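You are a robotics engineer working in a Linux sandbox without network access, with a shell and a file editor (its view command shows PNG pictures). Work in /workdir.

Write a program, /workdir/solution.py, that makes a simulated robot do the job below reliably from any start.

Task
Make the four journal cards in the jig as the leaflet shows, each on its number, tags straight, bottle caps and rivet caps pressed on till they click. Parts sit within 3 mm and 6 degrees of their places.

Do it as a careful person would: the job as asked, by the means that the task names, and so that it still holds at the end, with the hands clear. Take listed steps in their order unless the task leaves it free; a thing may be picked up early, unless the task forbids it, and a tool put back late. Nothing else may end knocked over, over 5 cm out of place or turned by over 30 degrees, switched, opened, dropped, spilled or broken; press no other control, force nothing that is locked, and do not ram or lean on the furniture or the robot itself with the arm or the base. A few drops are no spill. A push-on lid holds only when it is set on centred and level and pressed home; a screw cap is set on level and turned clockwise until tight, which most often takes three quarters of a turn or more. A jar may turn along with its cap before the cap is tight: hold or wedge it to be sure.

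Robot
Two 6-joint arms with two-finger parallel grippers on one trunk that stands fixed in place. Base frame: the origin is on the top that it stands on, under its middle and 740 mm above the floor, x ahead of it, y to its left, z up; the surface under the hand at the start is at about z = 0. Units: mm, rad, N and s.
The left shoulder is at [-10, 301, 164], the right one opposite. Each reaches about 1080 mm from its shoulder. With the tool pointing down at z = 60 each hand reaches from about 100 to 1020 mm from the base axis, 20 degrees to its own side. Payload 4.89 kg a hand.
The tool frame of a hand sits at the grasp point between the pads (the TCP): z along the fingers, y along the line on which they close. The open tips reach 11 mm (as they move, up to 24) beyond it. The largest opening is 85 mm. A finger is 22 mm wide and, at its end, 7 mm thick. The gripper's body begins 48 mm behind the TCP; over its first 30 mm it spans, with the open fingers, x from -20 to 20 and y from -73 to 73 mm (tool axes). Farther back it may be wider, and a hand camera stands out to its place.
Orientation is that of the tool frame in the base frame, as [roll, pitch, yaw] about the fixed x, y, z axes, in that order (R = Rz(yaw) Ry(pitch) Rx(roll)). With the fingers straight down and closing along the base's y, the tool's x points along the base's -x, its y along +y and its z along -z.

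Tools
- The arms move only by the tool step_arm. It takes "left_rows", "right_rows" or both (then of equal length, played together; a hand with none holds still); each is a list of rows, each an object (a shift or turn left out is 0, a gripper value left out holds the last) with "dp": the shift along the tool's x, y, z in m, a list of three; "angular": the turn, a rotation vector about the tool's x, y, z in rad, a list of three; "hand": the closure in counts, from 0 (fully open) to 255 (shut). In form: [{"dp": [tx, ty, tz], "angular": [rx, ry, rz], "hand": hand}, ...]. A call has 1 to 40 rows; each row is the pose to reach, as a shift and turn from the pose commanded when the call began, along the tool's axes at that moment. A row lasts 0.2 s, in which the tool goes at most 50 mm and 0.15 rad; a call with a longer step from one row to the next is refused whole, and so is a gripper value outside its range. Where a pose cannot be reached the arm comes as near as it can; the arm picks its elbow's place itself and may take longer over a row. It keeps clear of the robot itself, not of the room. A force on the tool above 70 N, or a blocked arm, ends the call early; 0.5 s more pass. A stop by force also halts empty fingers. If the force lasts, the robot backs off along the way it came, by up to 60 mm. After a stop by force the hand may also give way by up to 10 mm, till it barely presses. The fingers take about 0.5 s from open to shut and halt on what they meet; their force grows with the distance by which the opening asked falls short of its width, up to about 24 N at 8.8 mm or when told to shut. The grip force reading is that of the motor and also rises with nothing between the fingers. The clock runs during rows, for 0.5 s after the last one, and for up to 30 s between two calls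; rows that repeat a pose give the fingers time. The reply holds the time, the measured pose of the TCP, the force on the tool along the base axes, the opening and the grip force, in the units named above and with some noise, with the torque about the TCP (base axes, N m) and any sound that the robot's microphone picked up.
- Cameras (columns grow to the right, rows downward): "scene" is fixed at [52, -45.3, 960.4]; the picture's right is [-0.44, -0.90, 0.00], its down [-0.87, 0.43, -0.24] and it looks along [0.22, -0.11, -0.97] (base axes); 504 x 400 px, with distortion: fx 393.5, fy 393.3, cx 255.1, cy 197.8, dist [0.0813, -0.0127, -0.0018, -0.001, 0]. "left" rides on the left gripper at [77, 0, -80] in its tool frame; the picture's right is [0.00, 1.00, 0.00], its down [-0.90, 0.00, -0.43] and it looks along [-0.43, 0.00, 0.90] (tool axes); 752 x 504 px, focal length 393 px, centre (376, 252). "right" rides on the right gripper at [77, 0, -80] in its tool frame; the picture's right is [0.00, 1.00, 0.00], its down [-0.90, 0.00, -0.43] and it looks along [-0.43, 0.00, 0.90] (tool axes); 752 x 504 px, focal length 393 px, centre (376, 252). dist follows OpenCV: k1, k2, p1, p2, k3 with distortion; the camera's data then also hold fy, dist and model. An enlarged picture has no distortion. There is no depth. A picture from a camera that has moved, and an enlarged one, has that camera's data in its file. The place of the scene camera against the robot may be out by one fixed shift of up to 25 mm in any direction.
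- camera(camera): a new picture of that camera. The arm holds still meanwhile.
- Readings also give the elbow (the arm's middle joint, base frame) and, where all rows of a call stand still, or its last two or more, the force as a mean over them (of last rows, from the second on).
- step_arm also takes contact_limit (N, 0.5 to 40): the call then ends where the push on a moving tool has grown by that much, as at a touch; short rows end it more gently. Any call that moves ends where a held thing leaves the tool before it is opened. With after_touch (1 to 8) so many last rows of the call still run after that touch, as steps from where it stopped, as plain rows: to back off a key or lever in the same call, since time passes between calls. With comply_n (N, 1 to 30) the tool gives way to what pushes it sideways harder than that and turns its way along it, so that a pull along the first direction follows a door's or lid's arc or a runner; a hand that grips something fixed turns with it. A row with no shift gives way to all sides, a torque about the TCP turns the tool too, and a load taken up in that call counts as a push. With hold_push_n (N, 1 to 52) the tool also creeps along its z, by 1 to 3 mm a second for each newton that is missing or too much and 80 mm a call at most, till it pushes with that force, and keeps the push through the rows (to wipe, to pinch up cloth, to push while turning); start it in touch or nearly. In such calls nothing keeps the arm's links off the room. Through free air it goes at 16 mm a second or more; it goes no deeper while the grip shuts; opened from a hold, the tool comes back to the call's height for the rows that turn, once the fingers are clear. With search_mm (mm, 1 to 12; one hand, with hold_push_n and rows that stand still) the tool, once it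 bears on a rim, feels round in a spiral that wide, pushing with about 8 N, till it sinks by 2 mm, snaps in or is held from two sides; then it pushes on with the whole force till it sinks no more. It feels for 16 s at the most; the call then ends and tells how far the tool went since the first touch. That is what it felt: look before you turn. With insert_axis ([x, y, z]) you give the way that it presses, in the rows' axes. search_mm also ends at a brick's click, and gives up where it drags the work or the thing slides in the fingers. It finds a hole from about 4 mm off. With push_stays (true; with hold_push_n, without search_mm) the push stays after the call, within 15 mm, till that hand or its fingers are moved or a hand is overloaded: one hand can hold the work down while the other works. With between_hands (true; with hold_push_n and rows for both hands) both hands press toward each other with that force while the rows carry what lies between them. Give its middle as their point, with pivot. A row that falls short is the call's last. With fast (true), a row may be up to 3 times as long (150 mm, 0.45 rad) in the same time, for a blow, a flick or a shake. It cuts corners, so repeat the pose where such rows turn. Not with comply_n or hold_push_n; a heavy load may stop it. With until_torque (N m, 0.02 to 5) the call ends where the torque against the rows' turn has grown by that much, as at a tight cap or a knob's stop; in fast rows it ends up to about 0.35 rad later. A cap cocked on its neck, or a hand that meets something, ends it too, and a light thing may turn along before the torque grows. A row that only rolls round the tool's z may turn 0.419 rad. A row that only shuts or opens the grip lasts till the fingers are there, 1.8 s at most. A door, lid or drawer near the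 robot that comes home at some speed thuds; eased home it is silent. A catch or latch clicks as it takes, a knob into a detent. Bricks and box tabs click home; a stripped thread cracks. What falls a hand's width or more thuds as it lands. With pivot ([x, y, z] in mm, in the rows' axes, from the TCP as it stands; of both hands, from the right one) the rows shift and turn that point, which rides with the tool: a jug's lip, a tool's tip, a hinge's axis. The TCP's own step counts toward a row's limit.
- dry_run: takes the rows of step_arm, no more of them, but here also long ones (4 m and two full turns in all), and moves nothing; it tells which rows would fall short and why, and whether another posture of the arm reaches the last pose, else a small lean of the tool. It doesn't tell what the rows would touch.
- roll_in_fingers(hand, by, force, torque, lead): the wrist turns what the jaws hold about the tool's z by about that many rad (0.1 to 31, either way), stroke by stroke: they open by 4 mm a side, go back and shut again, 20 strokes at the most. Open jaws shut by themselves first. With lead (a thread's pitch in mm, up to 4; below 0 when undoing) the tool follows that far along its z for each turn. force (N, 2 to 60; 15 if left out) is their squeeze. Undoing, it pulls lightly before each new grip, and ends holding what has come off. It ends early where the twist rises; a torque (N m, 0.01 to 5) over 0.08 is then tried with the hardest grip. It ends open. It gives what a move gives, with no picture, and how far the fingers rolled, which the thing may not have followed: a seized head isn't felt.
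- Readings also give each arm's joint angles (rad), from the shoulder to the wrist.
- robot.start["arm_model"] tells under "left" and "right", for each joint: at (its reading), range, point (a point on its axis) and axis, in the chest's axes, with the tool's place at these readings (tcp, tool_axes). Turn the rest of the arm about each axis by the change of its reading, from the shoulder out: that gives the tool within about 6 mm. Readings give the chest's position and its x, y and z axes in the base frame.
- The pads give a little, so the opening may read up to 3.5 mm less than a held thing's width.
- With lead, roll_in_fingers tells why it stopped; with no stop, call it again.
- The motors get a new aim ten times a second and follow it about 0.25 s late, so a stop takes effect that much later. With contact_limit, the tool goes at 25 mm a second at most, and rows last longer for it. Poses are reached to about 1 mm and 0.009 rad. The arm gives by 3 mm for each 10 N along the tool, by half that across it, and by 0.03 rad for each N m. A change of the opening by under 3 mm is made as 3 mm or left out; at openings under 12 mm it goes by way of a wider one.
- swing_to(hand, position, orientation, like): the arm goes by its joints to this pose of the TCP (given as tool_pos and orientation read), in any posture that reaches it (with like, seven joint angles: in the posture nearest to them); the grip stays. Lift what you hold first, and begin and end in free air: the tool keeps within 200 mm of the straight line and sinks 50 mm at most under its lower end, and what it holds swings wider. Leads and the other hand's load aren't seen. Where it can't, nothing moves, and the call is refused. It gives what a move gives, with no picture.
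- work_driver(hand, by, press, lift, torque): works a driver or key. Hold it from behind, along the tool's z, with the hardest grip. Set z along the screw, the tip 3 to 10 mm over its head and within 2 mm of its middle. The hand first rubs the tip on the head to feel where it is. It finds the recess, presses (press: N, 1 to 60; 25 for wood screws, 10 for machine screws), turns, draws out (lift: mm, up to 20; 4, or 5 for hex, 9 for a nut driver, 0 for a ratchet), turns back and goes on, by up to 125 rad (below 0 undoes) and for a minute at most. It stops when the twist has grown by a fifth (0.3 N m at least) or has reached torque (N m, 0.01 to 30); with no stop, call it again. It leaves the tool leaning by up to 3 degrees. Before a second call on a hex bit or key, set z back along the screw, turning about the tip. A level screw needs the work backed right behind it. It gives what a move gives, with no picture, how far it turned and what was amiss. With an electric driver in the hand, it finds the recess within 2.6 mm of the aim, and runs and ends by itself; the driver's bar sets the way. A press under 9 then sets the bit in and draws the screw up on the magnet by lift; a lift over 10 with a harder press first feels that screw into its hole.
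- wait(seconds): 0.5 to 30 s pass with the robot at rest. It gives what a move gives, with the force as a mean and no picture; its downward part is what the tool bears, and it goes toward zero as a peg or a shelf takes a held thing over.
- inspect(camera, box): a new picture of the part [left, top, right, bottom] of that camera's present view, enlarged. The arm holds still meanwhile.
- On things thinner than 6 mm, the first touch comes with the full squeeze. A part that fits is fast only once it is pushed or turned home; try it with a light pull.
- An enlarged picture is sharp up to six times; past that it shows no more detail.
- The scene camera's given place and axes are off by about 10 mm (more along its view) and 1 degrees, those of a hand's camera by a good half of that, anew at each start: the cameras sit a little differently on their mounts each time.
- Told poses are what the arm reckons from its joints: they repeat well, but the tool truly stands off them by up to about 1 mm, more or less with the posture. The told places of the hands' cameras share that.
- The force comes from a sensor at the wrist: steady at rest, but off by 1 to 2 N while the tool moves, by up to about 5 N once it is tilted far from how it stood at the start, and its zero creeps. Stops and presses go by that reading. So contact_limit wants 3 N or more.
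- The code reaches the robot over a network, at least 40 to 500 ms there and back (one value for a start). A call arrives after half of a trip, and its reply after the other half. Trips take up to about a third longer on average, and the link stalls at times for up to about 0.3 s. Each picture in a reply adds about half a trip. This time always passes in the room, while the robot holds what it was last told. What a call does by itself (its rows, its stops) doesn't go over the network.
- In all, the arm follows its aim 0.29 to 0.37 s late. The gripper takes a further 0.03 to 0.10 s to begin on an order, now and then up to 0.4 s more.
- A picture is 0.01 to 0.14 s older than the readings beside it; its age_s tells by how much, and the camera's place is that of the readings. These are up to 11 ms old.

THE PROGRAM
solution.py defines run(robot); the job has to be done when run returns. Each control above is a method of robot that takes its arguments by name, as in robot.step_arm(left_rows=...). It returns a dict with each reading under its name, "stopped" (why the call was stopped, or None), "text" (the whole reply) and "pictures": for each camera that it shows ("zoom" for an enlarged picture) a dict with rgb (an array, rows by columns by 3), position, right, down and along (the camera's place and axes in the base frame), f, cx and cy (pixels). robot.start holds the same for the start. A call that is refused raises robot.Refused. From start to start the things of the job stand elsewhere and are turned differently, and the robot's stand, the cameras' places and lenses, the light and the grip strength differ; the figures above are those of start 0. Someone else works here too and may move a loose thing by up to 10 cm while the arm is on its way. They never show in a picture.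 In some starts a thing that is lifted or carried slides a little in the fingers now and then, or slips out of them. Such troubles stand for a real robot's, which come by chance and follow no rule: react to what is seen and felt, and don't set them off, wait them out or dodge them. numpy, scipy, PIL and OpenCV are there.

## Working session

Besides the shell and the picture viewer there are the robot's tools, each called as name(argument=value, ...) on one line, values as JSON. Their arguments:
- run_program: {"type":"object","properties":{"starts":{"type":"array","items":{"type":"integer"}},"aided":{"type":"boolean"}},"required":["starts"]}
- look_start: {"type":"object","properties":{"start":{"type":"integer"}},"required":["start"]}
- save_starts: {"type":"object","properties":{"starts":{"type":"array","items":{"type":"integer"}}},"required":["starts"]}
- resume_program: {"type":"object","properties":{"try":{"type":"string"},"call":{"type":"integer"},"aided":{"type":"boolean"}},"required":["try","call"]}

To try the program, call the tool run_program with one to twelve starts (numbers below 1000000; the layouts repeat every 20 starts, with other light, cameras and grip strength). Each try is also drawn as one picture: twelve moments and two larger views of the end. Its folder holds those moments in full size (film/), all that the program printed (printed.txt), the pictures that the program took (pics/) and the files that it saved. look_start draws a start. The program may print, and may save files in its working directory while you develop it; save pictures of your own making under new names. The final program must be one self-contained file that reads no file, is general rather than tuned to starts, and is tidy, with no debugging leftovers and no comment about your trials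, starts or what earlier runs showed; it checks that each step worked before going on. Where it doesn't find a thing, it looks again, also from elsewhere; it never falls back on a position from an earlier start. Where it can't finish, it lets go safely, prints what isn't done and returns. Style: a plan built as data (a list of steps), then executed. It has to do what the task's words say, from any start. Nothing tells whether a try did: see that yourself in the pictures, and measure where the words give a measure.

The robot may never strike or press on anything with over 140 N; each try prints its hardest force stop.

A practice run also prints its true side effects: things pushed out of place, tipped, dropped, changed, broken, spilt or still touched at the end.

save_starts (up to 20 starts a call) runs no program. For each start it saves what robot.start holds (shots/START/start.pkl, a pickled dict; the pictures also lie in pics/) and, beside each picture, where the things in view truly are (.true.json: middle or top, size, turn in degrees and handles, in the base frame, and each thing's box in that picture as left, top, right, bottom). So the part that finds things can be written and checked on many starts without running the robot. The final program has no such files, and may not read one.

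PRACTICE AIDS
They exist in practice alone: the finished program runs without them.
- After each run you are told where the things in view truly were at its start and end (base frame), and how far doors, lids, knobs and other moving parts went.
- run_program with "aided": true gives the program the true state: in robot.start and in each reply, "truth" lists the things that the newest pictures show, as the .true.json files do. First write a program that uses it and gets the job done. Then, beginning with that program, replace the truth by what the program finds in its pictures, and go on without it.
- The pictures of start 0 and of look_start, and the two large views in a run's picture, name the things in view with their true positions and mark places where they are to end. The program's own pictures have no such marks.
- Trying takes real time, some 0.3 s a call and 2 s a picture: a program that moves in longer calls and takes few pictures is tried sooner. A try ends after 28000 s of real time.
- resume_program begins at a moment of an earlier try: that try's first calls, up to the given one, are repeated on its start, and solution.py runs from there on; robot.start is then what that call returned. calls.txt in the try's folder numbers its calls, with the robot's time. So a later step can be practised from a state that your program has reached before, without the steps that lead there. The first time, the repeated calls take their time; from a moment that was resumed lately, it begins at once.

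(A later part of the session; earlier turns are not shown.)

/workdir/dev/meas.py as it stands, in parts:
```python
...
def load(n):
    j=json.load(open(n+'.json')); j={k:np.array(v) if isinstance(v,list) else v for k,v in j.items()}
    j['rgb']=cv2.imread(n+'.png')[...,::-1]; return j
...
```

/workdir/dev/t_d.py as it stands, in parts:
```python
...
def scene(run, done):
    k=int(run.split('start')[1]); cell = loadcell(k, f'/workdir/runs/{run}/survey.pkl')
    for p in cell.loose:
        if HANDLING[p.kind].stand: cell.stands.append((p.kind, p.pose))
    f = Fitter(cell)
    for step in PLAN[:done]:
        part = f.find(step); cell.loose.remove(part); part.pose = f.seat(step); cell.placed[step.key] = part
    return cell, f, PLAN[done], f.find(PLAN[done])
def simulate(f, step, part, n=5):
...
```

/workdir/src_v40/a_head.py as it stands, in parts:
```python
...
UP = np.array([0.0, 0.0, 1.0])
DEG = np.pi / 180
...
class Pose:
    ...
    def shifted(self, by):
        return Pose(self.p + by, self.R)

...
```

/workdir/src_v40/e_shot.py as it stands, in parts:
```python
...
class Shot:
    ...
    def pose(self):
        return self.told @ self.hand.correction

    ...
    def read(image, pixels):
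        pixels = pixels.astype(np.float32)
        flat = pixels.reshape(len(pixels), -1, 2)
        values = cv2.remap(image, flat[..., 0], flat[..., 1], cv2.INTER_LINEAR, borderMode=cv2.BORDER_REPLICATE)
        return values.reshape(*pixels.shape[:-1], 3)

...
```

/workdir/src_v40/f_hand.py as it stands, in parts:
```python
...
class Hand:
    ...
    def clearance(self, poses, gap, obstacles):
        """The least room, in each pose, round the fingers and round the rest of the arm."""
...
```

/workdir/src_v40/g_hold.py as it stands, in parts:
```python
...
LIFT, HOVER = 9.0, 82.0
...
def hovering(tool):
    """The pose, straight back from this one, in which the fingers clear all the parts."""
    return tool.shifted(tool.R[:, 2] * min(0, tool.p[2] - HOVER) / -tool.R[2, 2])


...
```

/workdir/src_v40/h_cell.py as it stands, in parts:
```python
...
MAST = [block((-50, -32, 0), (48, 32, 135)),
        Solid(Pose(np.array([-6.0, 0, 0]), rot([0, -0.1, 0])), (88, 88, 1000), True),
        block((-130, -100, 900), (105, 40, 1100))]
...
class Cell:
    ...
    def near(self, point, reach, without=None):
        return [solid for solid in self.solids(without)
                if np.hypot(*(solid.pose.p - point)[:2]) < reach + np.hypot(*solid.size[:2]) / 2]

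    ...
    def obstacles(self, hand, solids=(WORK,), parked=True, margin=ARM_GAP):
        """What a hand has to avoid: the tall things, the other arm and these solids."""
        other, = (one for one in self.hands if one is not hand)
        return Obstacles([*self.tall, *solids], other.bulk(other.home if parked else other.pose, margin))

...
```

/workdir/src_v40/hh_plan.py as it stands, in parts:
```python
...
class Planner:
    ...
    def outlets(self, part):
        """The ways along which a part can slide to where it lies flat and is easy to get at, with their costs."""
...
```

View /workdir/tmp/b.png

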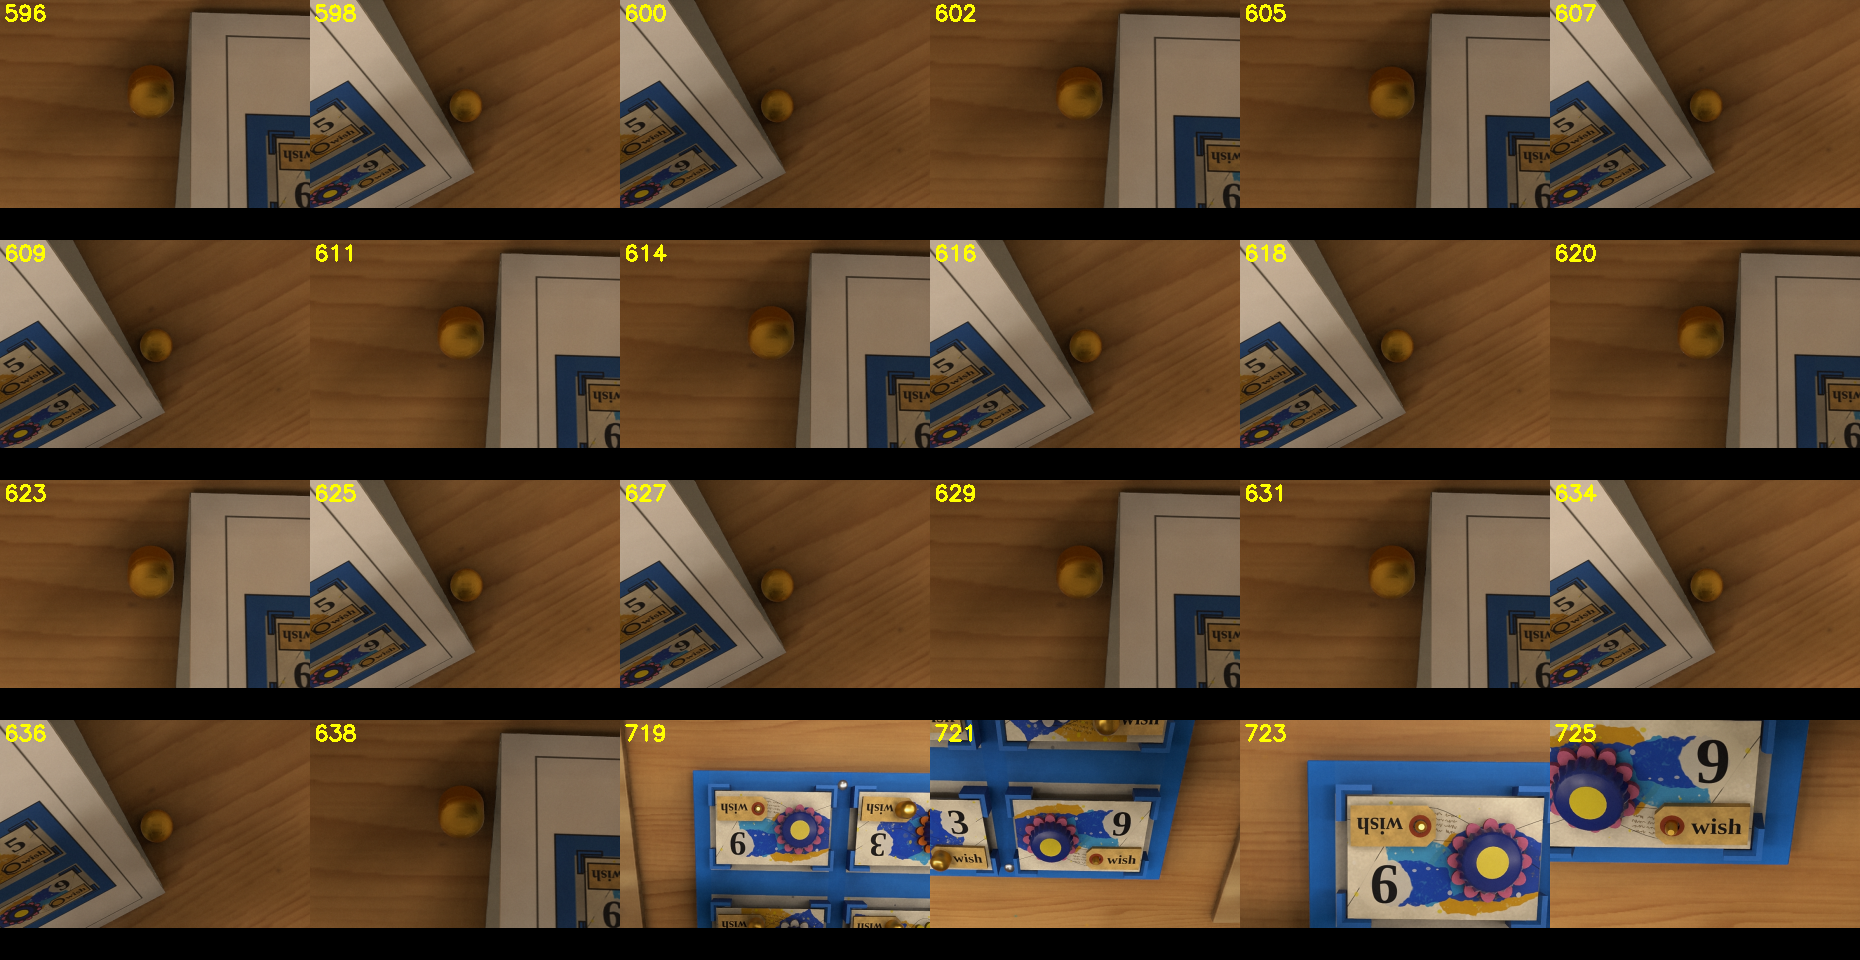

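```bash
cd /workdir && cat > dev/t_x.py <<'E'
exec(open('/workdir/dev/t_d.py').read().split("if __name__")[0])
cell, f, step, part = scene('039_start152', 19)
l = cell.tall[len(MAST)+1]
print(l.pose.p, l.pose.R, l.size, 'corner', l.pose @ [-l.size[0]/2, -l.size[1]/2, 10])
for y in (-358, -356, -354, -352, -350, -348):
    part.pose = Pose(np.array([554., y, 0])); part.rough=False
    o = f.planner.outlets(part)
    print(y, len(o), o[:2])
    simulate(f, step, part, 2)
E
python dev/t_x.py; cat src/f_hand.py
```

```text
# ---------------------------------------------------------------- a hand

MARGINS = {'arm': 8, 'wrist': 8, 'body': 3, 'fingers': 0}
STIFFNESS = 3.0         # of the arm along the tool, in N/mm
ARM_GAP = 26.0          # that the robot keeps between a hand and an arm
SHUFFLES = np.random.default_rng(0).uniform(-1, 1, (90, 6)) * [12, 12, 12, 0.05, 0.05, 0.05]


def vantage(axes, point, distance, ahead, aside=0.0):
    """The tool pose whose camera sees a point from that far, at those angles to the tool's z."""
    ray = np.array([-np.tan(ahead), np.tan(aside), 1])
    return Pose(point - axes @ (distance * ray / np.linalg.norm(ray) + CAMERA_MOUNT.p), axes)


def line(start, end, step):
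    distance, angle = start.apart(end)
    count = 1 + int(max(distance / step, angle / 0.1))
    return [start.toward(end, k / count) for k in range(1, count + 1)]


class Hand:
    """One arm with its gripper and camera."""

    def __init__(self, robot, side):
        self.robot, self.side = robot, side
        self.arm = Linkage(robot.start['arm_model'][side], robot.start['chest position'])
        self.lens = robot.start['pictures'][side]
        self.home = Pose(self.arm.base + [140, -np.sign(self.arm.base[1]) * WRIST_SIDE, 396], pointing(0))
        self.correction, self.aligned = Pose(np.zeros(3)), False
        self.white = np.ones(3)
        self.load, self.hold = None, None
        self.heard = ''
        self.take_readings(robot.start)
        self.aim, self.trail = self.pose, []

    def take_readings(self, reply):
        self.pose = Pose(np.array(reply[f'{self.side}_tool_pos'], float),
                         Rotation.from_euler('xyz', reply[f'{self.side}_orientation']).as_matrix())
        self.angles = np.delete(np.array(reply[f'{self.side}_joint angles'], float), 2)
        self.force = np.array(reply[f'{self.side}_force'], float)
        self.gap = reply[f'{self.side}_finger_gap']
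        self.heard += str(reply.get('heard', ''))

    # ---- moving

    def play(self, poses, gap=None, **limits):
        """Run through poses, one row each; tells why the robot stopped early, if it did."""
        for first in range(0, len(poses), 40):
            path = [self.aim] + poses[first:first + 40]
            steps = [self.aim.inverse() @ pose for pose in path[1:]]
            rows = [{'dp': (step.p / 1000).tolist(), 'angular': rotvec(step.R).tolist()} for step in steps]
            if gap is not None:
                rows[0]['hand'] = int(np.clip(round(255 * (1 - gap / OPEN)), 0, 255))
            try:
                reply = self.robot.step_arm(**{f'{self.side}_rows': rows}, **limits)
            except self.robot.Refused as refusal:
                raise Trouble(f'a move was refused: {refusal}') from refusal
            self.take_readings(reply)
            self.aim = path[-1]
            if reply['stopped']:
                passed = [pose for one, two in zip(path, path[1:]) for pose in [one] + line(one, two, 0.3)]
                self.aim = min(passed, key=lambda pose: np.dot(pose.apart(self.pose), [1, 100]))
                return reply['stopped']
        return None

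    def follow(self, poses, gap=None):
        """Run through poses in free air and make sure that the hand got there."""
        stop = self.play(poses + poses[-1:], gap)
        distance, angle = self.pose.apart(poses[-1])
        self.check_grip()
        if stop or distance > 1.6 or angle > 0.012:
            self.aim = self.pose
            if stop or distance > 15 or angle > 0.06:
                raise Trouble(f'the {self.side} arm did not get to its pose ({stop or "out of reach"})')
            self.play(line(self.aim, poses[-1], 20) + poses[-1:])

    def settle(self, target, tolerance=0.45):
        """Go straight to a pose and correct the aim till the hand is there."""
        self.follow(line(self.aim, target, 15))
        for _ in range(4):
            error = target.p - self.pose.p
            if np.hypot(error[0], error[1]) <= tolerance:
                return
            self.aim = self.aim.shifted(-0.7 * error)
            self.play([target, target])

    def feel(self, stops, limit, step=1.5):
        """Creep through poses; tells whether something was touched on the way."""
        poses = [pose for one, two in zip([self.aim] + stops, stops) for pose in line(one, two, step)]
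        stop = self.play(poses, contact_limit=limit)
        self.check_grip()
        if not stop and self.pose.apart(stops[-1])[0] > limit / 2 + 1:
            self.aim = self.pose
            raise Trouble(f'the {self.side} arm does not reach down there')
        return bool(stop)

    def rise(self):
        """Lift the fingers a little, if the arm lets them, and draw them back till they clear all the parts."""
        if self.aim.p[2] < HOVER - 3:
            start = self.aim.shifted(LIFT * UP)
            try:
                self.follow(line(self.aim, start, 5) + line(start, hovering(start), 14))
            except Trouble:
                self.check_grip()
                self.follow(line(self.aim, hovering(self.aim), 8))

    def grip(self, gap):
        self.play([self.aim] * 3, gap)

    @property
    def carried(self):
        """The pose of the part in the fingers."""
        return self.pose @ self.hold.tool.inverse()

    def check_grip(self):
        if self.load and self.gap < self.hold.width - 3:
            raise Dropped(f'the {self.load} is not in the fingers')

    # ---- planning

    def clearance(self, poses, gap, obstacles):
        """The least room, in each pose, round the fingers and round the rest of the arm."""
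        result = np.full((2, len(poses)), -np.inf)
        angles = np.array([self.arm.joints(pose) for pose in poses])
        within = np.isfinite(angles[:, 0])
        if not within.any():
            return result
        balls = self.arm.balls(angles[within], gap)
        room = {'joints': 200 * self.arm.slack(angles[within]) - 12}
        for name, margin in MARGINS.items():
            centres, radii = balls[name]
            distance = obstacles.distance(centres.reshape(-1, 3)).reshape(len(centres), -1)
            room[name] = (distance - radii).min(axis=1) - margin
        for one, two in itertools.product(('body', 'fingers'), ('column', 'arm')):
            between = np.linalg.norm(balls[one][0][:, :, None] - balls[two][0][:, None], axis=3)
            room[one, two] = (between - balls[one][1][:, None] - balls[two][1]).min(axis=(1, 2)) - ARM_GAP - 4
        result[:, within] = room.pop('fingers'), np.min(list(room.values()), axis=0)
        return result

    def effort(self, pose):
        """How far the joints have to turn to a pose."""
        return np.abs(self.arm.joints(pose) - self.angles).max()

    def bulk(self, pose, margin=0.0):
        """Centres and radii of balls over the whole arm with the tool in a pose."""
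        balls = self.arm.balls(self.arm.joints(pose), self.gap).values()
        return np.vstack([centres[0] for centres, _ in balls]), np.concatenate([radii for _, radii in balls]) + margin

    def leg(self, start, end, level):
        """Poses from one to another as the joints would go or, if level, swinging evenly round the base."""
        ends = np.array([self.arm.joints(start), self.arm.joints(end)])
        one, two = start.p - self.arm.base, end.p - self.arm.base
        sweep = wrap(np.arctan2(two[1], two[0]) - np.arctan2(one[1], one[0]))
        two = turn(-sweep) @ two
        count = 1 + int(np.abs(ends[1] - ends[0]).max() / 0.12)
        while True:
            shares = np.arange(1, count + 1) / count
            poses = self.arm.poses(ends[0] + shares[:, None] * (ends[1] - ends[0]))
            if level:
                poses = [Pose(self.arm.base + turn(t * sweep) @ (one + t * (two - one)), pose.R)
                         for t, pose in zip(shares, poses)]
            steps = np.max([a.apart(b) for a, b in zip([start] + poses, poses)], axis=0)
            excess = np.max(steps / [28 if self.load else 42, 0.13])
            if excess <= 1:
                return poses
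            count = 1 + int(count * excess)

    def retreat(self, pose, gap, obstacles):
        """Small steps from a pose, each into more room, till there is enough or no more to be had."""
        poses, room = [pose], self.clearance([pose], gap, obstacles).min()
        while room < 10:
            options = [poses[-1] @ nudge(twist) for twist in SHUFFLES]
            rooms = self.clearance(options, gap, obstacles).min(axis=0)
            if rooms.max() <= room + 0.3:
                break
            poses, room = poses + [options[rooms.argmax()]], rooms.max()
        return poses

    def route(self, goal, gap, obstacles):
        """Poses that lead to a goal clear of everything, or None."""
        if self.clearance([goal], gap, obstacles).min() < -9:
            return None
        leaving, arriving = (self.retreat(pose, gap, obstacles) for pose in (self.aim, goal))
        middle = self.link(leaving[-1], arriving[-1], gap, obstacles)
        return middle and leaving[1:] + middle + arriving[-2::-1]

    def link(self, start, goal, gap, obstacles):
        """Free poses from a start to a goal, by way of other stops if need be; or None."""
        stops = [start, goal, self.home]
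        for pose in stops[:2]:
            inward = at_height(self.arm.base - pose.p, 0)
            ways = -pose.R[:, 2], UP, inward / np.linalg.norm(inward), [1, 0, 0], [0, -np.sign(pose.p[1]), 0]
            stops += [pose.shifted(np.multiply(way, length)) for way in ways for length in (70, 180)]
            stops += [Pose(np.array([350, 0.8 * pose.p[1] + y, z]), pointing(other.yaw + np.pi))
                      for other in stops[:2] for y in (0, 0.3 * self.arm.base[1]) for z in (130, 320)]
        stops += self.trail
        room = self.clearance(stops, gap, obstacles).min(axis=0)
        needed = min(8, *(room[:2] - 1))
        if not np.isfinite(needed):
            return None
        stops = [stop for stop, free in zip(stops, room >= needed) if free]
        angles = np.array([self.arm.joints(stop) for stop in stops])
        lengths, legs = 1 + cdist(angles, angles), {}
        while True:
            before = dijkstra(lengths, indices=1, return_predecessors=True)[1]
            poses, at = [], 0
            if before[at] < 0:
                return None
            while at != 1:
                hop = at, before[at]
                if hop not in legs:
                    tries = (self.leg(stops[hop[0]], stops[hop[1]], level) for level in (True, False))
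                    clear = (leg for leg in tries if self.clearance(leg, gap, obstacles).min() >= needed)
                    legs[hop] = next(clear, None)
                if not legs[hop]:
                    lengths[hop] = lengths[hop[::-1]] = np.inf
                    break
                poses, at = poses + poses[-1:] + legs[hop], hop[1]
            else:
                return poses

    # ---- looking

    def hidden(self, pose, points, solids):
        """The share of the points that the arm or these solids hide from the camera."""
        shares = np.linspace(0.03, 0.6, 12)[:, None, None]
        rays = (points + shares * (pose @ CAMERA_MOUNT.p - points)).reshape(-1, 3)
        return (Obstacles(solids, self.bulk(pose)).distance(rays).reshape(len(shares), -1) < 0).any(axis=0).mean()

    def blockers(self, pose):
        """The parts of the gripper that are in front of the camera."""
        tip, half = tip_reach(self.gap), self.gap / 2
        boxes = [block((-21, -76, tip - 110), (21, 76, tip - 62))]
        for side in (-1, 1):
            for inner, outer, width, back, front in ((0, 14, 13, 40, -2), (-1, 24, 15, 52, 30), (-1, 45, 19, 64, 46)):
                low, high = sorted((side * (half + inner), side * (half + outer)))
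                boxes.append(block((-width, low, tip - back), (width, high, tip - front)))
        return [Solid(pose @ box.pose, box.size) for box in boxes]

    def shoot(self, points=None):
        """A picture enlarged to take in these points, or the whole view."""
        size = np.array(self.lens['rgb'].shape[1::-1], float)
        middle, half = size / 2, size / 2
        if points is not None:
            local = (self.pose @ CAMERA_MOUNT @ self.correction).inverse() @ points
            pixels = self.lens['f'] * local[:, :2] / np.maximum(local[:, 2:], 1) + [self.lens['cx'], self.lens['cy']]
            low, high = np.clip(pixels.min(axis=0), 0, size), np.clip(pixels.max(axis=0), 0, size)
            half = size / 2 * np.clip(((high - low) / size).max(), 1 / 6, 1)
            middle = np.clip((low + high) / 2, half, size - half)
        box = [int(round(v)) for v in (*(middle - half), *(middle + half))]
        picture = self.robot.inspect(camera=self.side, box=box)['pictures']['zoom']
        load = [Solid(self.carried @ Pose(-2 * UP), np.add(self.load.kind.size, 4))] if self.load else []
        return Shot(picture, self, self.blockers(self.pose), load)Traceback (most recent call last):
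  File "<string>", line 824, in play
AttributeError: 'FakeRobot' object has no attribute 'step_arm'

During handling of the above exception, another exception occurred:

Traceback (most recent call last):
  File "/workdir/dev/t_x.py", line 2, in <module>
    cell, f, step, part = scene('039_start152', 19)
                          ~~~~~^^^^^^^^^^^^^^^^^^^^
  File "<string>", line 10, in scene
  File "<string>", line 1848, in find
  File "<string>", line 1402, in search
  File "<string>", line 1248, in look
  File "<string>", line 1222, in travel
  File "<string>", line 1212, in fly
  File "<string>", line 837, in follow
  File "<string>", line 825, in play
AttributeError: 'FakeRobot' object has no attribute 'Refused'
```

```bash
cd /workdir && cat > dev/t_x.py <<'E'
exec(open('/workdir/dev/t_d.py').read().split("if __name__")[0])
cell, f, step, part = scene('039_start152', 18)
print([(str(p), p.pose.p) for p in cell.loose])
l = cell.tall[len(MAST)+1]
print(l.pose.p, l.size, 'corner', l.pose @ [-l.size[0]/2, -l.size[1]/2, 10], l.pose @ [l.size[0]/2, -l.size[1]/2, 10])
for y in (-358, -356, -354, -352, -350, -348):
    part.pose = Pose(np.array([554., y, 0])); part.rough=False
    o = f.planner.outlets(part)
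    print(y, len(o), o[:2])
    simulate(f, step, part, 2)
E
python dev/t_x.py; python - <<'E'
import json,glob
for f in glob.glob('/workdir/shots/12/pics/*.true.json'):
    d=json.load(open(f)); 
    print(f)
    for t in (d if isinstance(d,list) else d.get('things', d)):
        if 'rivet' in str(t) or 'leaf' in str(t): print('  ', str(t)[:220])
E
grep -n -i rivet runs/039_start152/log.txt | head -20
```

```text
[('rivet cap', array([ 591.63, -432.07,    4.  ]))]
[ 626.41 -133.71  119.1 ] (297.0, 424.0, 10) corner [ 533.46 -344.12    0.  ] [ 695.19 -346.95  249.09]
-358 12 [(np.float64(1.5), array([-38.64, -10.35,   0.  ])), (np.float64(1.5), array([-34.64, -20.  ,   0.  ]))]
   [ 554. -358.    0.] t0 8.9 right lean 0 cam down yaw -110 x -1 open 21 depth -0.0 direct 0.6s
-356 12 [(np.float64(1.5), array([-38.64, -10.35,   0.  ])), (np.float64(1.5), array([-34.64, -20.  ,   0.  ]))]
   [ 554. -356.    0.] t0 9.3 right lean 0 cam down yaw -110 x -2 open 21 depth -0.0 direct 0.6s
-354 12 [(np.float64(1.5), array([-38.64, -10.35,   0.  ])), (np.float64(1.5), array([-34.64, -20.  ,   0.  ]))]
   [ 554. -354.    0.] t0 16.7 right lean 0 cam down yaw -100 x -1 open 21 depth -0.0 direct 6.6s
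-352 12 [(np.float64(1.5), array([-34.64, -20.  ,   0.  ])), (np.float64(1.5), array([-28.28, -28.28,   0.  ]))]
   [ 554. -352.    0.] t0 4.4 left lean 46 cam up yaw -85 x -10 open 0 depth 14.6 HAUL [-38.64 -10.35   0.  ] 14.3s
   [ 515. -362.    0.] t0 2.2 right lean 0 cam down yaw 150 x -2 open 21 depth -0.0 direct 0.9s
-350 12 [(np.float64(1.5), array([-34.64, -20.  ,   0.  ])), (np.float64(1.5), array([-28.28, -28.28,   0.  ]))]
   FAIL neither hand can get at the rivet cap 15.3s
-348 12 [(np.float64(1.5), array([-28.28, -28.28,   0.  ])), (np.float64(1.5), array([-20.  , -34.64,   0.  ]))]
   FAIL neither hand can get at the rivet cap 14.8s
/workdir/shots/12/pics/000_scene.true.json
   {'name': 'brass rivet cap', 'centre': [593.0, -434.0, 5.0], 'size': [13.0, 13.0, 10.0], 'yaw': 72.0, 'tilt': 0, 'foot_top_z': [0.0, 10.0]}
/workdir/shots/12/pics/000_right.true.json
   {'name': 'brass rivet cap', 'centre': [593.0, -434.0, 5.0], 'size': [13.0, 13.0, 10.0], 'yaw': 72.0, 'tilt': 0, 'foot_top_z': [0.0, 10.0], 'box': [333, 373, 343, 384]}
/workdir/shots/12/pics/000_left.true.json
   {'name': 'brass rivet cap', 'centre': [593.0, -434.0, 5.0], 'size': [13.0, 13.0, 10.0], 'yaw': 72.0, 'tilt': 0, 'foot_top_z': [0.0, 10.0]}
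273:[697 1844s] == rivet cap on card 8 
274:[701 1886s]   locate True rivet cap [ 172.77 -198.39   -0.  ] yaw -1.0 tilt 0.0 was [ 175.55 -198.75    4.  ] shares [0.87, 0.87, 0.45] 52 shots [194, 195]  TRUE brass rivet cap [173.0, -199.0, 5.0] yaw -7.0 tilt 0
276:[706 1902s]   locate True rivet cap [ 173.27 -199.04   -0.  ] yaw -1.0 tilt 0.0 was [ 172.77 -198.39   -0.  ] shares [0.93, 0.93, 0.67] 52 shots [196, 197]  TRUE brass rivet cap [173.0, -199.0, 5.0] yaw -7.0 tilt 0
278:[715 1918s] !! TROUBLE Trouble the fingers did not close squarely on the rivet cap | gap 21.6 at [ 175.6 -199.8   23.9]
280:[720 1928s]   locate False rivet cap [ 173.27 -199.04   -0.  ] yaw -1.0 tilt 0.0 was [ 173.27 -199.04   -0.  ] shares [0.4, 0.36, 0.33] 332 shots [198, 199]  TRUE brass rivet cap [204.0, -131.0, 5.0] yaw -5.0 tilt 0
281:[720 1928s] !! TROUBLE Trouble the rivet cap is not where it was | gap 21.6 at [ 173.4 -192.6   81.5]
282:[728 1954s]   locate True rivet cap [ 204.7  -131.38   -0.  ] yaw 1.1 tilt 0.0 was [ 204.43 -131.67    0.  ] shares [0.9, 0.9, 0.61] 52 shots [202, 203]  TRUE brass rivet cap [204.0, -131.0, 5.0] yaw -5.0 tilt 0
283:[728 1954s]   search found rivet cap [ 204.7  -131.38   -0.  ] yaw 1.1 tilt 0.0  TRUE brass rivet cap [204.0, -131.0, 5.0] yaw -5.0 tilt 0 shot 203
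285:[732 1959s]   locate True rivet cap [ 204.46 -131.68   -0.  ] yaw 1.1 tilt 0.0 was [ 204.7  -131.38   -0.  ] shares [0.92, 0.92, 0.71] 52 shots [204, 205]  TRUE brass rivet cap [204.0, -131.0, 5.0] yaw -5.0 tilt 0
289:[744 1984s]   gauge d_tool [-1.42 -0.87  0.01] rot [-0.   -0.   -0.55] shares [0.75, 0.36, 0.79, 0.28, 0.51] shot 207 carried [ 368.24 -113.54   57.  ] yaw -89.5 tilt 0.3  TRUE brass rivet cap [368.0, -113.0, 62.0] yaw -96.0 tilt 1
291:[752 1996s]   seated True [-0.11 -0.22  1.9 ] yaw 1.0 tilt 0.0 share 0.9 shot 208  TRUE brass rivet cap [366.0, -115.0, 33.0] yaw -94.0 tilt 0
294:[756 2003s] == rivet cap on card 5 
295:[760 2014s]   locate True rivet cap [ 541.75 -471.04   -0.  ] yaw -0.1 tilt 0.0 was [ 541.08 -468.57    4.  ] shares [0.78, 0.76, 0.42] 52 shots [209, 210]  TRUE brass rivet cap [593.0, -434.0, 5.0] yaw 72.0 tilt 0
297:[764 2025s]   locate True rivet cap [ 540.8  -469.84   -0.  ] yaw -0.1 tilt 0.0 was [ 541.75 -471.04   -0.  ] shares [0.86, 0.82, 0.62] 52 shots [211, 212]  TRUE brass rivet cap [593.0, -434.0, 5.0] yaw 72.0 tilt 0
301:[777 2047s]   gauge d_tool [-0.2   0.21  0.11] rot [1.29 0.02 2.23] shares [0.91, 0.86, 0.91, 0.5, 0.91] shot 214 carried [ 349.58 -222.76   56.  ] yaw 47.3 tilt 0.3  TRUE brass rivet cap [366.0, -115.0, 31.0] yaw -94.0 tilt 0
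303:[782 2054s]   seated True [ 0.1  -0.89  1.9 ] yaw 145.5 tilt 0.0 share 0.98 shot 215  TRUE brass rivet cap [366.0, -115.0, 31.0] yaw -94.0 tilt 0
306:[786 2063s] == rivet cap on card 3 
307:[790 2071s]   locate True rivet cap [ 592.71 -434.08   -0.  ] yaw 1.0 tilt 0.0 was [ 591.63 -432.07    4.  ] shares [0.85, 0.85, 0.56] 52 shots [216, 217]  TRUE brass rivet cap [593.0, -434.0, 5.0] yaw 72.0 tilt 0
309:[797 2088s]   locate True rivet cap [ 593.61 -434.09   -0.  ] yaw 1.0 tilt 0.0 was [ 592.71 -434.08   -0.  ] shares [0.91, 0.91, 0.68] 52 shots [218, 219]  TRUE brass rivet cap [593.0, -434.0, 5.0] yaw 72.0 tilt 0
313:[806 2109s]   gauge d_tool [-0.56 -0.15 -0.18] rot [ 0.31  0.   -0.95] shares [0.76, 0.46, 0.52, 0.49, 0.33] shot 221 carried [ 276.48 -124.99   54.9 ] yaw -179.0 tilt 0.1  TRUE brass rivet cap [276.0, -125.0, 60.0] yaw -109.0 tilt 0
```

```bash
cd /workdir && ls -d runs/*start12 runs/*start32 runs/*start112 runs/*start132 runs/*start152 2>/dev/null; grep -n -i "rivet" runs/039_start152/log.txt | sed -n 20,40p | cut -c1-250; for r in runs/*start12 runs/*start32 runs/*start112 runs/*start132; do echo $r; grep -i "locate.*rivet" $r/log.txt 2>/dev/null| cut -c1-130 | awk 'NR%2==1' | head -8; done
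```

```text
runs/013_start12
runs/020_start12
runs/021_start12
runs/029_start12
runs/034_start12
runs/036_start112
runs/039_start152
313:[806 2109s]   gauge d_tool [-0.56 -0.15 -0.18] rot [ 0.31  0.   -0.95] shares [0.76, 0.46, 0.52, 0.49, 0.33] shot 221 carried [ 276.48 -124.99   54.9 ] yaw -179.0 tilt 0.1  TRUE brass rivet cap [276.0, -125.0, 60.0] yaw -109.0 tilt 0
315:[815 2121s]   seated True [0.19 0.47 1.9 ] yaw -89.8 tilt 0.0 share 0.92 shot 222  TRUE brass rivet cap [275.0, -116.0, 33.0] yaw -109.0 tilt 0
318:[819 2129s] == rivet cap on card 9 
319:[819 2129s] == FAILED rivet cap on card 9 the tag under it is missing
320:[819 2129s] == rivet cap on card 9 
321:[819 2129s] == FAILED rivet cap on card 9 the tag under it is missing
322:[819 2129s] == rivet cap on card 9 
323:[819 2129s] == FAILED rivet cap on card 9 the tag under it is missing
runs/013_start12
runs/020_start12
runs/021_start12
[420 678s]   locate True rivet cap [ 172.64 -198.18    0.  ] yaw -0.6 tilt 0.0 was [ 174.11 -197.73    4.  ] shares [0.98, 0.52, 0
[449 732s]   locate True rivet cap [ 540.49 -470.53   -2.25] yaw 0.5 tilt 0.0 was [ 540.81 -466.22    4.  ] shares [0.32, 0.23, 0.
[457 751s]   locate True rivet cap [ 590.78 -431.69   -0.  ] yaw 2.4 tilt 0.0 was [ 591.69 -433.08    0.  ] shares [0.9, 0.49, 0.3
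[488 799s]   locate True rivet cap [ 398.22 -294.28   -0.  ] yaw 0.2 tilt 0.0 was [ 399.64 -293.03    4.  ] shares [0.91, 0.4, 0.3
[518 850s]   locate True rivet cap [ 540.68 -470.61   -2.33] yaw 0.5 tilt 0.0 was [ 540.49 -470.53   -2.25] shares [0.9, 0.35, 0.4
[526 875s]   locate True rivet cap [ 540.73 -470.7    -2.83] yaw 0.5 tilt 0.0 was [ 540.72 -470.63   -2.36] shares [0.88, 0.4, 0.5
[534 891s]   locate True rivet cap [ 540.11 -468.82   -0.  ] yaw -7.8 tilt 0.0 was [ 540.47 -469.87    0.  ] shares [0.9, 0.41, 0.
runs/029_start12
[422 722s]   locate True rivet cap [ 399.5 -295.3   -0. ] yaw 0.4 tilt 0.0 was [ 397.89 -293.05    4.  ] shares [0.96, 0.96, 0.63]
[456 778s]   locate True rivet cap [ 172.63 -198.37   -0.  ] yaw -0.7 tilt 0.0 was [ 174.5  -198.61    4.  ] shares [0.95, 0.95, 0
[491 844s]   locate True rivet cap [ 540.54 -469.77   -0.  ] yaw 0.5 tilt 0.0 was [ 541.9  -469.68    4.  ] shares [0.77, 0.77, 0.
[522 902s]   locate True rivet cap [ 591.43 -432.77   -0.  ] yaw -0.0 tilt 0.0 was [ 592.55 -432.9     4.  ] shares [0.81, 0.81, 0
runs/034_start12
[496 986s]   locate True rivet cap [ 172.12 -197.51   -0.  ] yaw -0.3 tilt 0.0 was [ 174.57 -198.74    4.  ] shares [0.88, 0.88, 0
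[522 1042s]   locate True rivet cap [ 540.55 -469.92   -0.  ] yaw 0.5 tilt 0.0 was [ 542.16 -469.51    4.  ] shares [0.73, 0.42, 0
[548 1095s]   locate True rivet cap [ 398.98 -294.58   -0.  ] yaw 0.2 tilt 0.0 was [ 398.09 -294.37    0.  ] shares [0.94, 0.94, 0
[562 1126s]   locate False rivet cap [ 398.56 -293.99   -0.  ] yaw 0.2 tilt 0.0 was [ 398.56 -293.99   -0.  ] shares [0.65, 0.52, 
[572 1163s]   locate True rivet cap [ 426.8  -301.51   -0.  ] yaw 0.1 tilt 0.0 was [ 427.31 -302.19   -0.  ] shares [0.9, 0.9, 0.6
[600 1222s]   locate True rivet cap [ 592.77 -433.6    -0.  ] yaw 0.0 tilt 0.0 was [ 591.47 -432.87   -0.  ] shares [0.93, 0.93, 0
runs/*start32
runs/036_start112
[439 864s]   locate True rivet cap [ 399.19 -295.91   -0.  ] yaw 0.1 tilt 0.0 was [ 398.63 -293.77    4.  ] shares [0.95, 0.95, 0.
[465 917s]   locate True rivet cap [ 172.43 -199.32   -0.  ] yaw -0.7 tilt 0.0 was [ 175.11 -199.27    4.  ] shares [0.87, 0.87, 0
[493 990s]   locate True rivet cap [ 541.61 -470.94   -0.  ] yaw 0.3 tilt 0.0 was [ 541.14 -470.95    4.  ] shares [0.79, 0.77, 0.
[526 1059s]   locate True rivet cap [ 592.72 -433.94   -0.  ] yaw 0.0 tilt 0.0 was [ 591.95 -434.27    4.  ] shares [0.82, 0.82, 0
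runs/*start132
```

```bash
cd /workdir && python - <<'E'
import cv2, glob, numpy as np, json
fs = sorted(glob.glob('runs/040_start212/pics/*_zoom.png'))
fs = [f for f in fs if 470<=int(f.split('/')[-1][:3])<=545][-30:]
ims=[]
for f in fs:
    im=cv2.imread(f); s=310/max(im.shape[1], im.shape[0]*1.3); im=cv2.resize(im,None,fx=s,fy=s,interpolation=cv2.INTER_AREA)
    c=np.zeros((210,310,3),np.uint8); c[:im.shape[0],:im.shape[1]]=im[:210,:310]
    j=json.load(open(f.replace('.png','.json')))
    cv2.putText(c,f.split('/')[-1][:3]+' '+str(np.round(j['position']).astype(int)),(4,20),0,0.6,(0,255,255),2); ims.append(c)
while len(ims)%6: ims.append(ims[0]*0)
cv2.imwrite('tmp/b.png', np.vstack([np.hstack(ims[i:i+6]) for i in range(0,len(ims),6)]))
E
```

```text
(no output)
```

View /workdir/tmp/b.png

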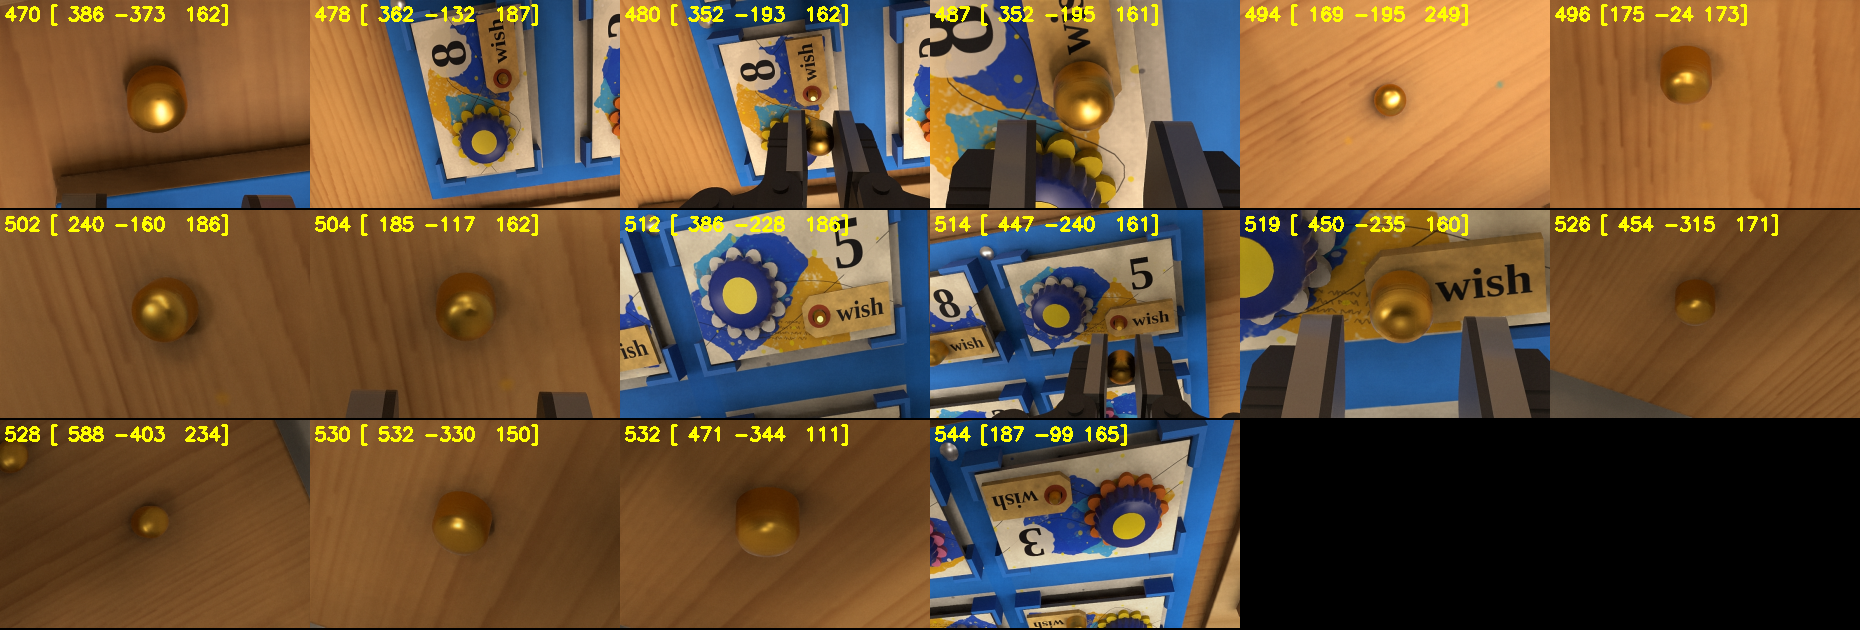

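```bash
cd /workdir && cat src/c_kin.py | sed -n 1,115p; cat > dev/t_x.py <<'E'
exec(open('/workdir/dev/t_d.py').read().split("if __name__")[0])
cell, f, step, part = scene('039_start152', 18)
P=f.planner
for y in (-350, -346):
    part.pose = Pose(np.array([554., y, 0])); part.rough=False
    outs = P.outlets(part)
    for hand in cell.hands:
        touches = [tool for shares in ((0,), (0, 0.5, 1)) for tool in P.touches(hand, part, np.outer(shares, outs[0][1]))]
        ob = cell.obstacles(hand, cell.near(part.pose.p, 260, part))
        for k in (0,1,30,31):
            t=touches[k]
            print(y, hand.side, 'lean %.0f'%(180-t.tilt/DEG), t.R[:,2], [hand.clearance([q],0,ob)[:,0].round(1).tolist() for q in [t.shifted(2*UP)]+[t.shifted(LIFT*UP+s*(hovering(t).p-t.p)) for s in (0,.35,.9)]])
E
python dev/t_x.py
```

```text
# ---------------------------------------------------------------- the arm's shape

UPPER_ARM, FOREARM, WRIST_REACH, TOOL_LENGTH = 425.0, 392.0, 100.0, 242.0
SHOULDER_SIDE, FOREARM_SIDE, WRIST_SIDE = 138.0, 7.0, 134.0
FOLDED = 2.8
OPEN = 85.0
PAD_WIDTH, PAD_THICKNESS = 22.0, 7.0
CAMERA_MOUNT = Pose(np.array([77.0, 0.0, -80.0]),
                    rot([0, -25.5 * DEG, 0]) @ turn(np.pi / 2))


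def tip_reach(gap):
    """How far the fingertips stand beyond the TCP at an opening."""
    return np.sqrt(57.15 ** 2 - (gap / 2 - 5.5) ** 2) - 32.85


def hand_balls(gap):
    """Balls (x, y, z, radius) in the tool frame over the hand's body, and over its fingers."""
    tip, half = tip_reach(gap), gap / 2
    body = [(0, 0, z, 41) for z in (-135, -115)]
    body += [(80, y, z, 22) for y in (-8, 8) for z in (-95, -108)]
    body += [(-41, y, z, 16) for y in (-9, 9) for z in (-88, -110)]
    fingers = []
    for side in (-1, 1):
        knuckle, elbow = np.array([55 + gap / 12, tip - 80 - gap / 8]), np.array([half + 26, tip - 44])
        body += [(0, side * 22, z, 23) for z in (-72, -90)]
        for x in (-1, 1):
            body += [(6 * x, side * y, z, 9) for y, z in np.linspace(knuckle, elbow, 4)]
            body += [(13 * x, side * y, z, 7) for y, z in np.linspace((13, -70), (half + 8, tip - 37), 5)[1:]]
        for x in (-1, 0, 1):
            fingers += [(7.5 * x, side * (half + 3.5), tip - 3.5, 3.5)]
            fingers += [(11 * x, side * (half + out), tip, 0) for out in (0, PAD_THICKNESS)]
            fingers += [(5 * x, side * (half + 6), tip - back, 6.5) for back in (12, 22, 32)]
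    return np.array(body, float), np.array(fingers, float)


class Linkage:
    """Kinematics of one arm; the left one is the mirror image of the right one."""

    def __init__(self, model, chest):
        self.base = np.array(chest, float) + model['point'][0]
        self.mirror = np.array([1.0, model['axis'][0][2], 1.0]).round()
        self.limits = np.delete(np.array(model['range'], float), 2, axis=0)

    def joints(self, pose):
        """Joint angles for a tool pose; NaN if it is out of reach."""
        x, z = pose.R[:, 0] * self.mirror, pose.R[:, 2] * self.mirror
        wrist = (pose.p - self.base) * self.mirror - TOOL_LENGTH * z
        radius = np.hypot(wrist[0], wrist[1])
        if radius < WRIST_SIDE + 5:
            return np.full(6, np.nan)
        pan = np.arctan2(wrist[1], wrist[0]) - np.arcsin(WRIST_SIDE / radius)
        c, s = np.cos(pan), np.sin(pan)
        frame = np.array([[c, s, 0], [-s, c, 0], [0, 0, 1]])
        x, z, wrist = frame @ x, frame @ z, frame @ wrist
        slope = np.arctan2(-z[0], -z[2])
        a = np.array([np.cos(slope), 0, -np.sin(slope)])
        out, up = wrist[0] - WRIST_REACH * a[0], wrist[2] - WRIST_REACH * a[2]
        bend = (out ** 2 + up ** 2 - UPPER_ARM ** 2 - FOREARM ** 2) / (2 * UPPER_ARM * FOREARM)
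        if abs(bend) > 1:
            return np.full(6, np.nan)
        elbow = np.arccos(bend)
        lift = np.arctan2(out, up) - np.arctan2(FOREARM * np.sin(elbow), UPPER_ARM + FOREARM * bend)
        b = np.array([z[1] * a[2], z[2] * a[0] - z[0] * a[2], -z[1] * a[0]])
        return np.array([pan, lift, elbow, lift + elbow - slope, np.arccos(z[1]),
                         np.arctan2(-x @ b, -x @ a)])

    def slack(self, q):
        """Least distance of the joints from their limits and from a stretched or folded elbow."""
        q = np.atleast_2d(q)
        ends = np.minimum(q - self.limits[:, 0], self.limits[:, 1] - q).min(axis=1)
        return np.min([ends, (q[:, 2] - 0.2) / 2, FOLDED - q[:, 2]], axis=0)

    def frames(self, q):
        """Shoulder axis, elbow, wrist joints, wrist axis, TCP and tool axes for rows of angles."""
        q = np.atleast_2d(q)[:, :, None]
        zero = 0 * q[:, 0]
        u = np.hstack([np.cos(q[:, 0]), np.sin(q[:, 0]), zero])
        v = np.hstack([-np.sin(q[:, 0]), np.cos(q[:, 0]), zero])
        bent, slope = q[:, 1] + q[:, 2], q[:, 1] + q[:, 2] - q[:, 3]
        elbow = UPPER_ARM * (np.sin(q[:, 1]) * u + np.cos(q[:, 1]) * UP) + FOREARM_SIDE * v
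        first = elbow + FOREARM * (np.sin(bent) * u + np.cos(bent) * UP)
        a = np.cos(slope) * u - np.sin(slope) * UP
        second = first + (WRIST_SIDE - FOREARM_SIDE) * v
        z = np.cos(q[:, 4]) * v + np.sin(q[:, 4]) * np.cross(v, a)
        x = -np.cos(q[:, 5]) * a - np.sin(q[:, 5]) * np.cross(z, a)
        tcp = second + WRIST_REACH * a + TOOL_LENGTH * z
        v, a, x, z = (w * self.mirror for w in (v, a, x, z))
        elbow, first, second, tcp = (w * self.mirror + self.base for w in (elbow, first, second, tcp))
        return v, elbow, first, second, a, tcp, np.stack([x, np.cross(z, x), z], axis=-1)

    def poses(self, q):
        return [Pose(p, R) for p, R in zip(*self.frames(q)[-2:])]

    def balls(self, q, gap):
        """Centres (a row for each posture) and radii of balls over the parts of the arm."""
        v, elbow, first, second, a, tcp, axes = self.frames(q)
        z, base = axes[:, :, 2], self.base + 0 * v
        shoulder, knee = base + SHOULDER_SIDE * v, elbow + (SHOULDER_SIDE - FOREARM_SIDE) * v

        def rods(*spans):
            centres = [one + t * (two - one) for one, two, _, n in spans for t in np.linspace(0, 1, n)]
            return np.stack(centres, axis=1), np.array([r for _, _, r, n in spans for _ in range(n)])

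        body, fingers = ((tcp[:, None] + np.einsum('nij,mj->nmi', axes, b[:, :3]), b[:, 3]) for b in hand_balls(gap))
        root = shoulder + 0.25 * (knee - shoulder)
        return {'column': rods((base - 150 * UP, base, 58, 1), (base - 95 * UP, base - 25 * UP, 77, 3),
                               (base, shoulder, 64, 3), (shoulder, root, 58, 3)),
                'arm': rods((root, knee, 56, 7), (knee, elbow + 15 * v, 58, 3), (elbow, first, 41, 9)),
                'wrist': rods((first - 20 * v, second, 42, 5),
                              (second - 12 * a, second + (WRIST_REACH + 10) * a, 42, 5),
                              (tcp - (TOOL_LENGTH + 20) * z, tcp - 160 * z, 42, 4)),
                'body': body, 'fingers': fingers}
-350 right lean 38 [ 0.56 -0.26 -0.78] [[0.8, 5.9], [0.8, 9.7], [6.7, 28.7], [36.4, 41.8]]
-350 right lean 38 [ 0.57 -0.22 -0.79] [[0.7, 6.1], [0.7, 9.9], [6.8, 29.0], [36.7, 37.9]]
-350 right lean 37 [ 0.56 -0.22 -0.8 ] [[0.7, 5.9], [0.7, 9.7], [6.5, 28.6], [36.3, 38.9]]
-350 right lean 37 [ 0.56 -0.24 -0.8 ] [[0.7, 5.5], [0.8, 9.3], [6.2, 28.0], [35.6, 41.3]]
-350 left lean 38 [ 0.56 -0.24 -0.79] [[0.8, 5.9], [0.8, 9.7], [6.6, 28.6], [36.3, 57.1]]
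-350 left lean 39 [ 0.58 -0.27 -0.77] [[0.7, 6.8], [0.7, 10.7], [7.5, 27.7], [38.0, 26.7]]
-350 left lean 38 [ 0.57 -0.24 -0.78] [[0.8, 6.3], [0.8, 10.1], [7.0, 26.6], [37.0, 25.6]]
-350 left lean 38 [ 0.56 -0.24 -0.79] [[0.8, 5.9], [0.8, 9.7], [6.6, 28.6], [36.3, 57.1]]
-346 right lean 60 [ 0.87 -0.02 -0.5 ] [[-2.7, -9.2], [-2.9, -3.4], [29.8, -12.5], [54.7, -41.2]]
-346 right lean 33 [ 0.49 -0.23 -0.84] [[-3.1, 1.4], [-3.1, 5.2], [3.3, 21.9], [29.6, 48.2]]
-346 right lean 33 [ 0.49 -0.24 -0.84] [[-3.1, 1.3], [-3.1, 5.1], [3.3, 21.9], [29.6, 48.2]]
-346 right lean 34 [ 0.51 -0.22 -0.83] [[-3.1, 2.7], [-3.1, 6.5], [4.2, 23.9], [31.5, 49.5]]
-346 left lean 60 [ 0.86  0.1  -0.5 ] [[-2.4, -8.5], [-3.7, -1.5], [29.7, -0.4], [55.9, -2.1]]
-346 left lean 60 [ 0.86  0.1  -0.5 ] [[-2.4, -8.5], [-3.6, -1.5], [29.7, -0.2], [55.9, -2.0]]
-346 left lean 60 [ 0.86  0.1  -0.5 ] [[-2.4, -8.5], [-3.7, -1.5], [29.7, -0.5], [56.0, -2.2]]
-346 left lean 60 [ 0.86  0.11 -0.5 ] [[-2.5, -8.9], [-3.7, -1.9], [29.9, -1.0], [56.0, -2.7]]
```

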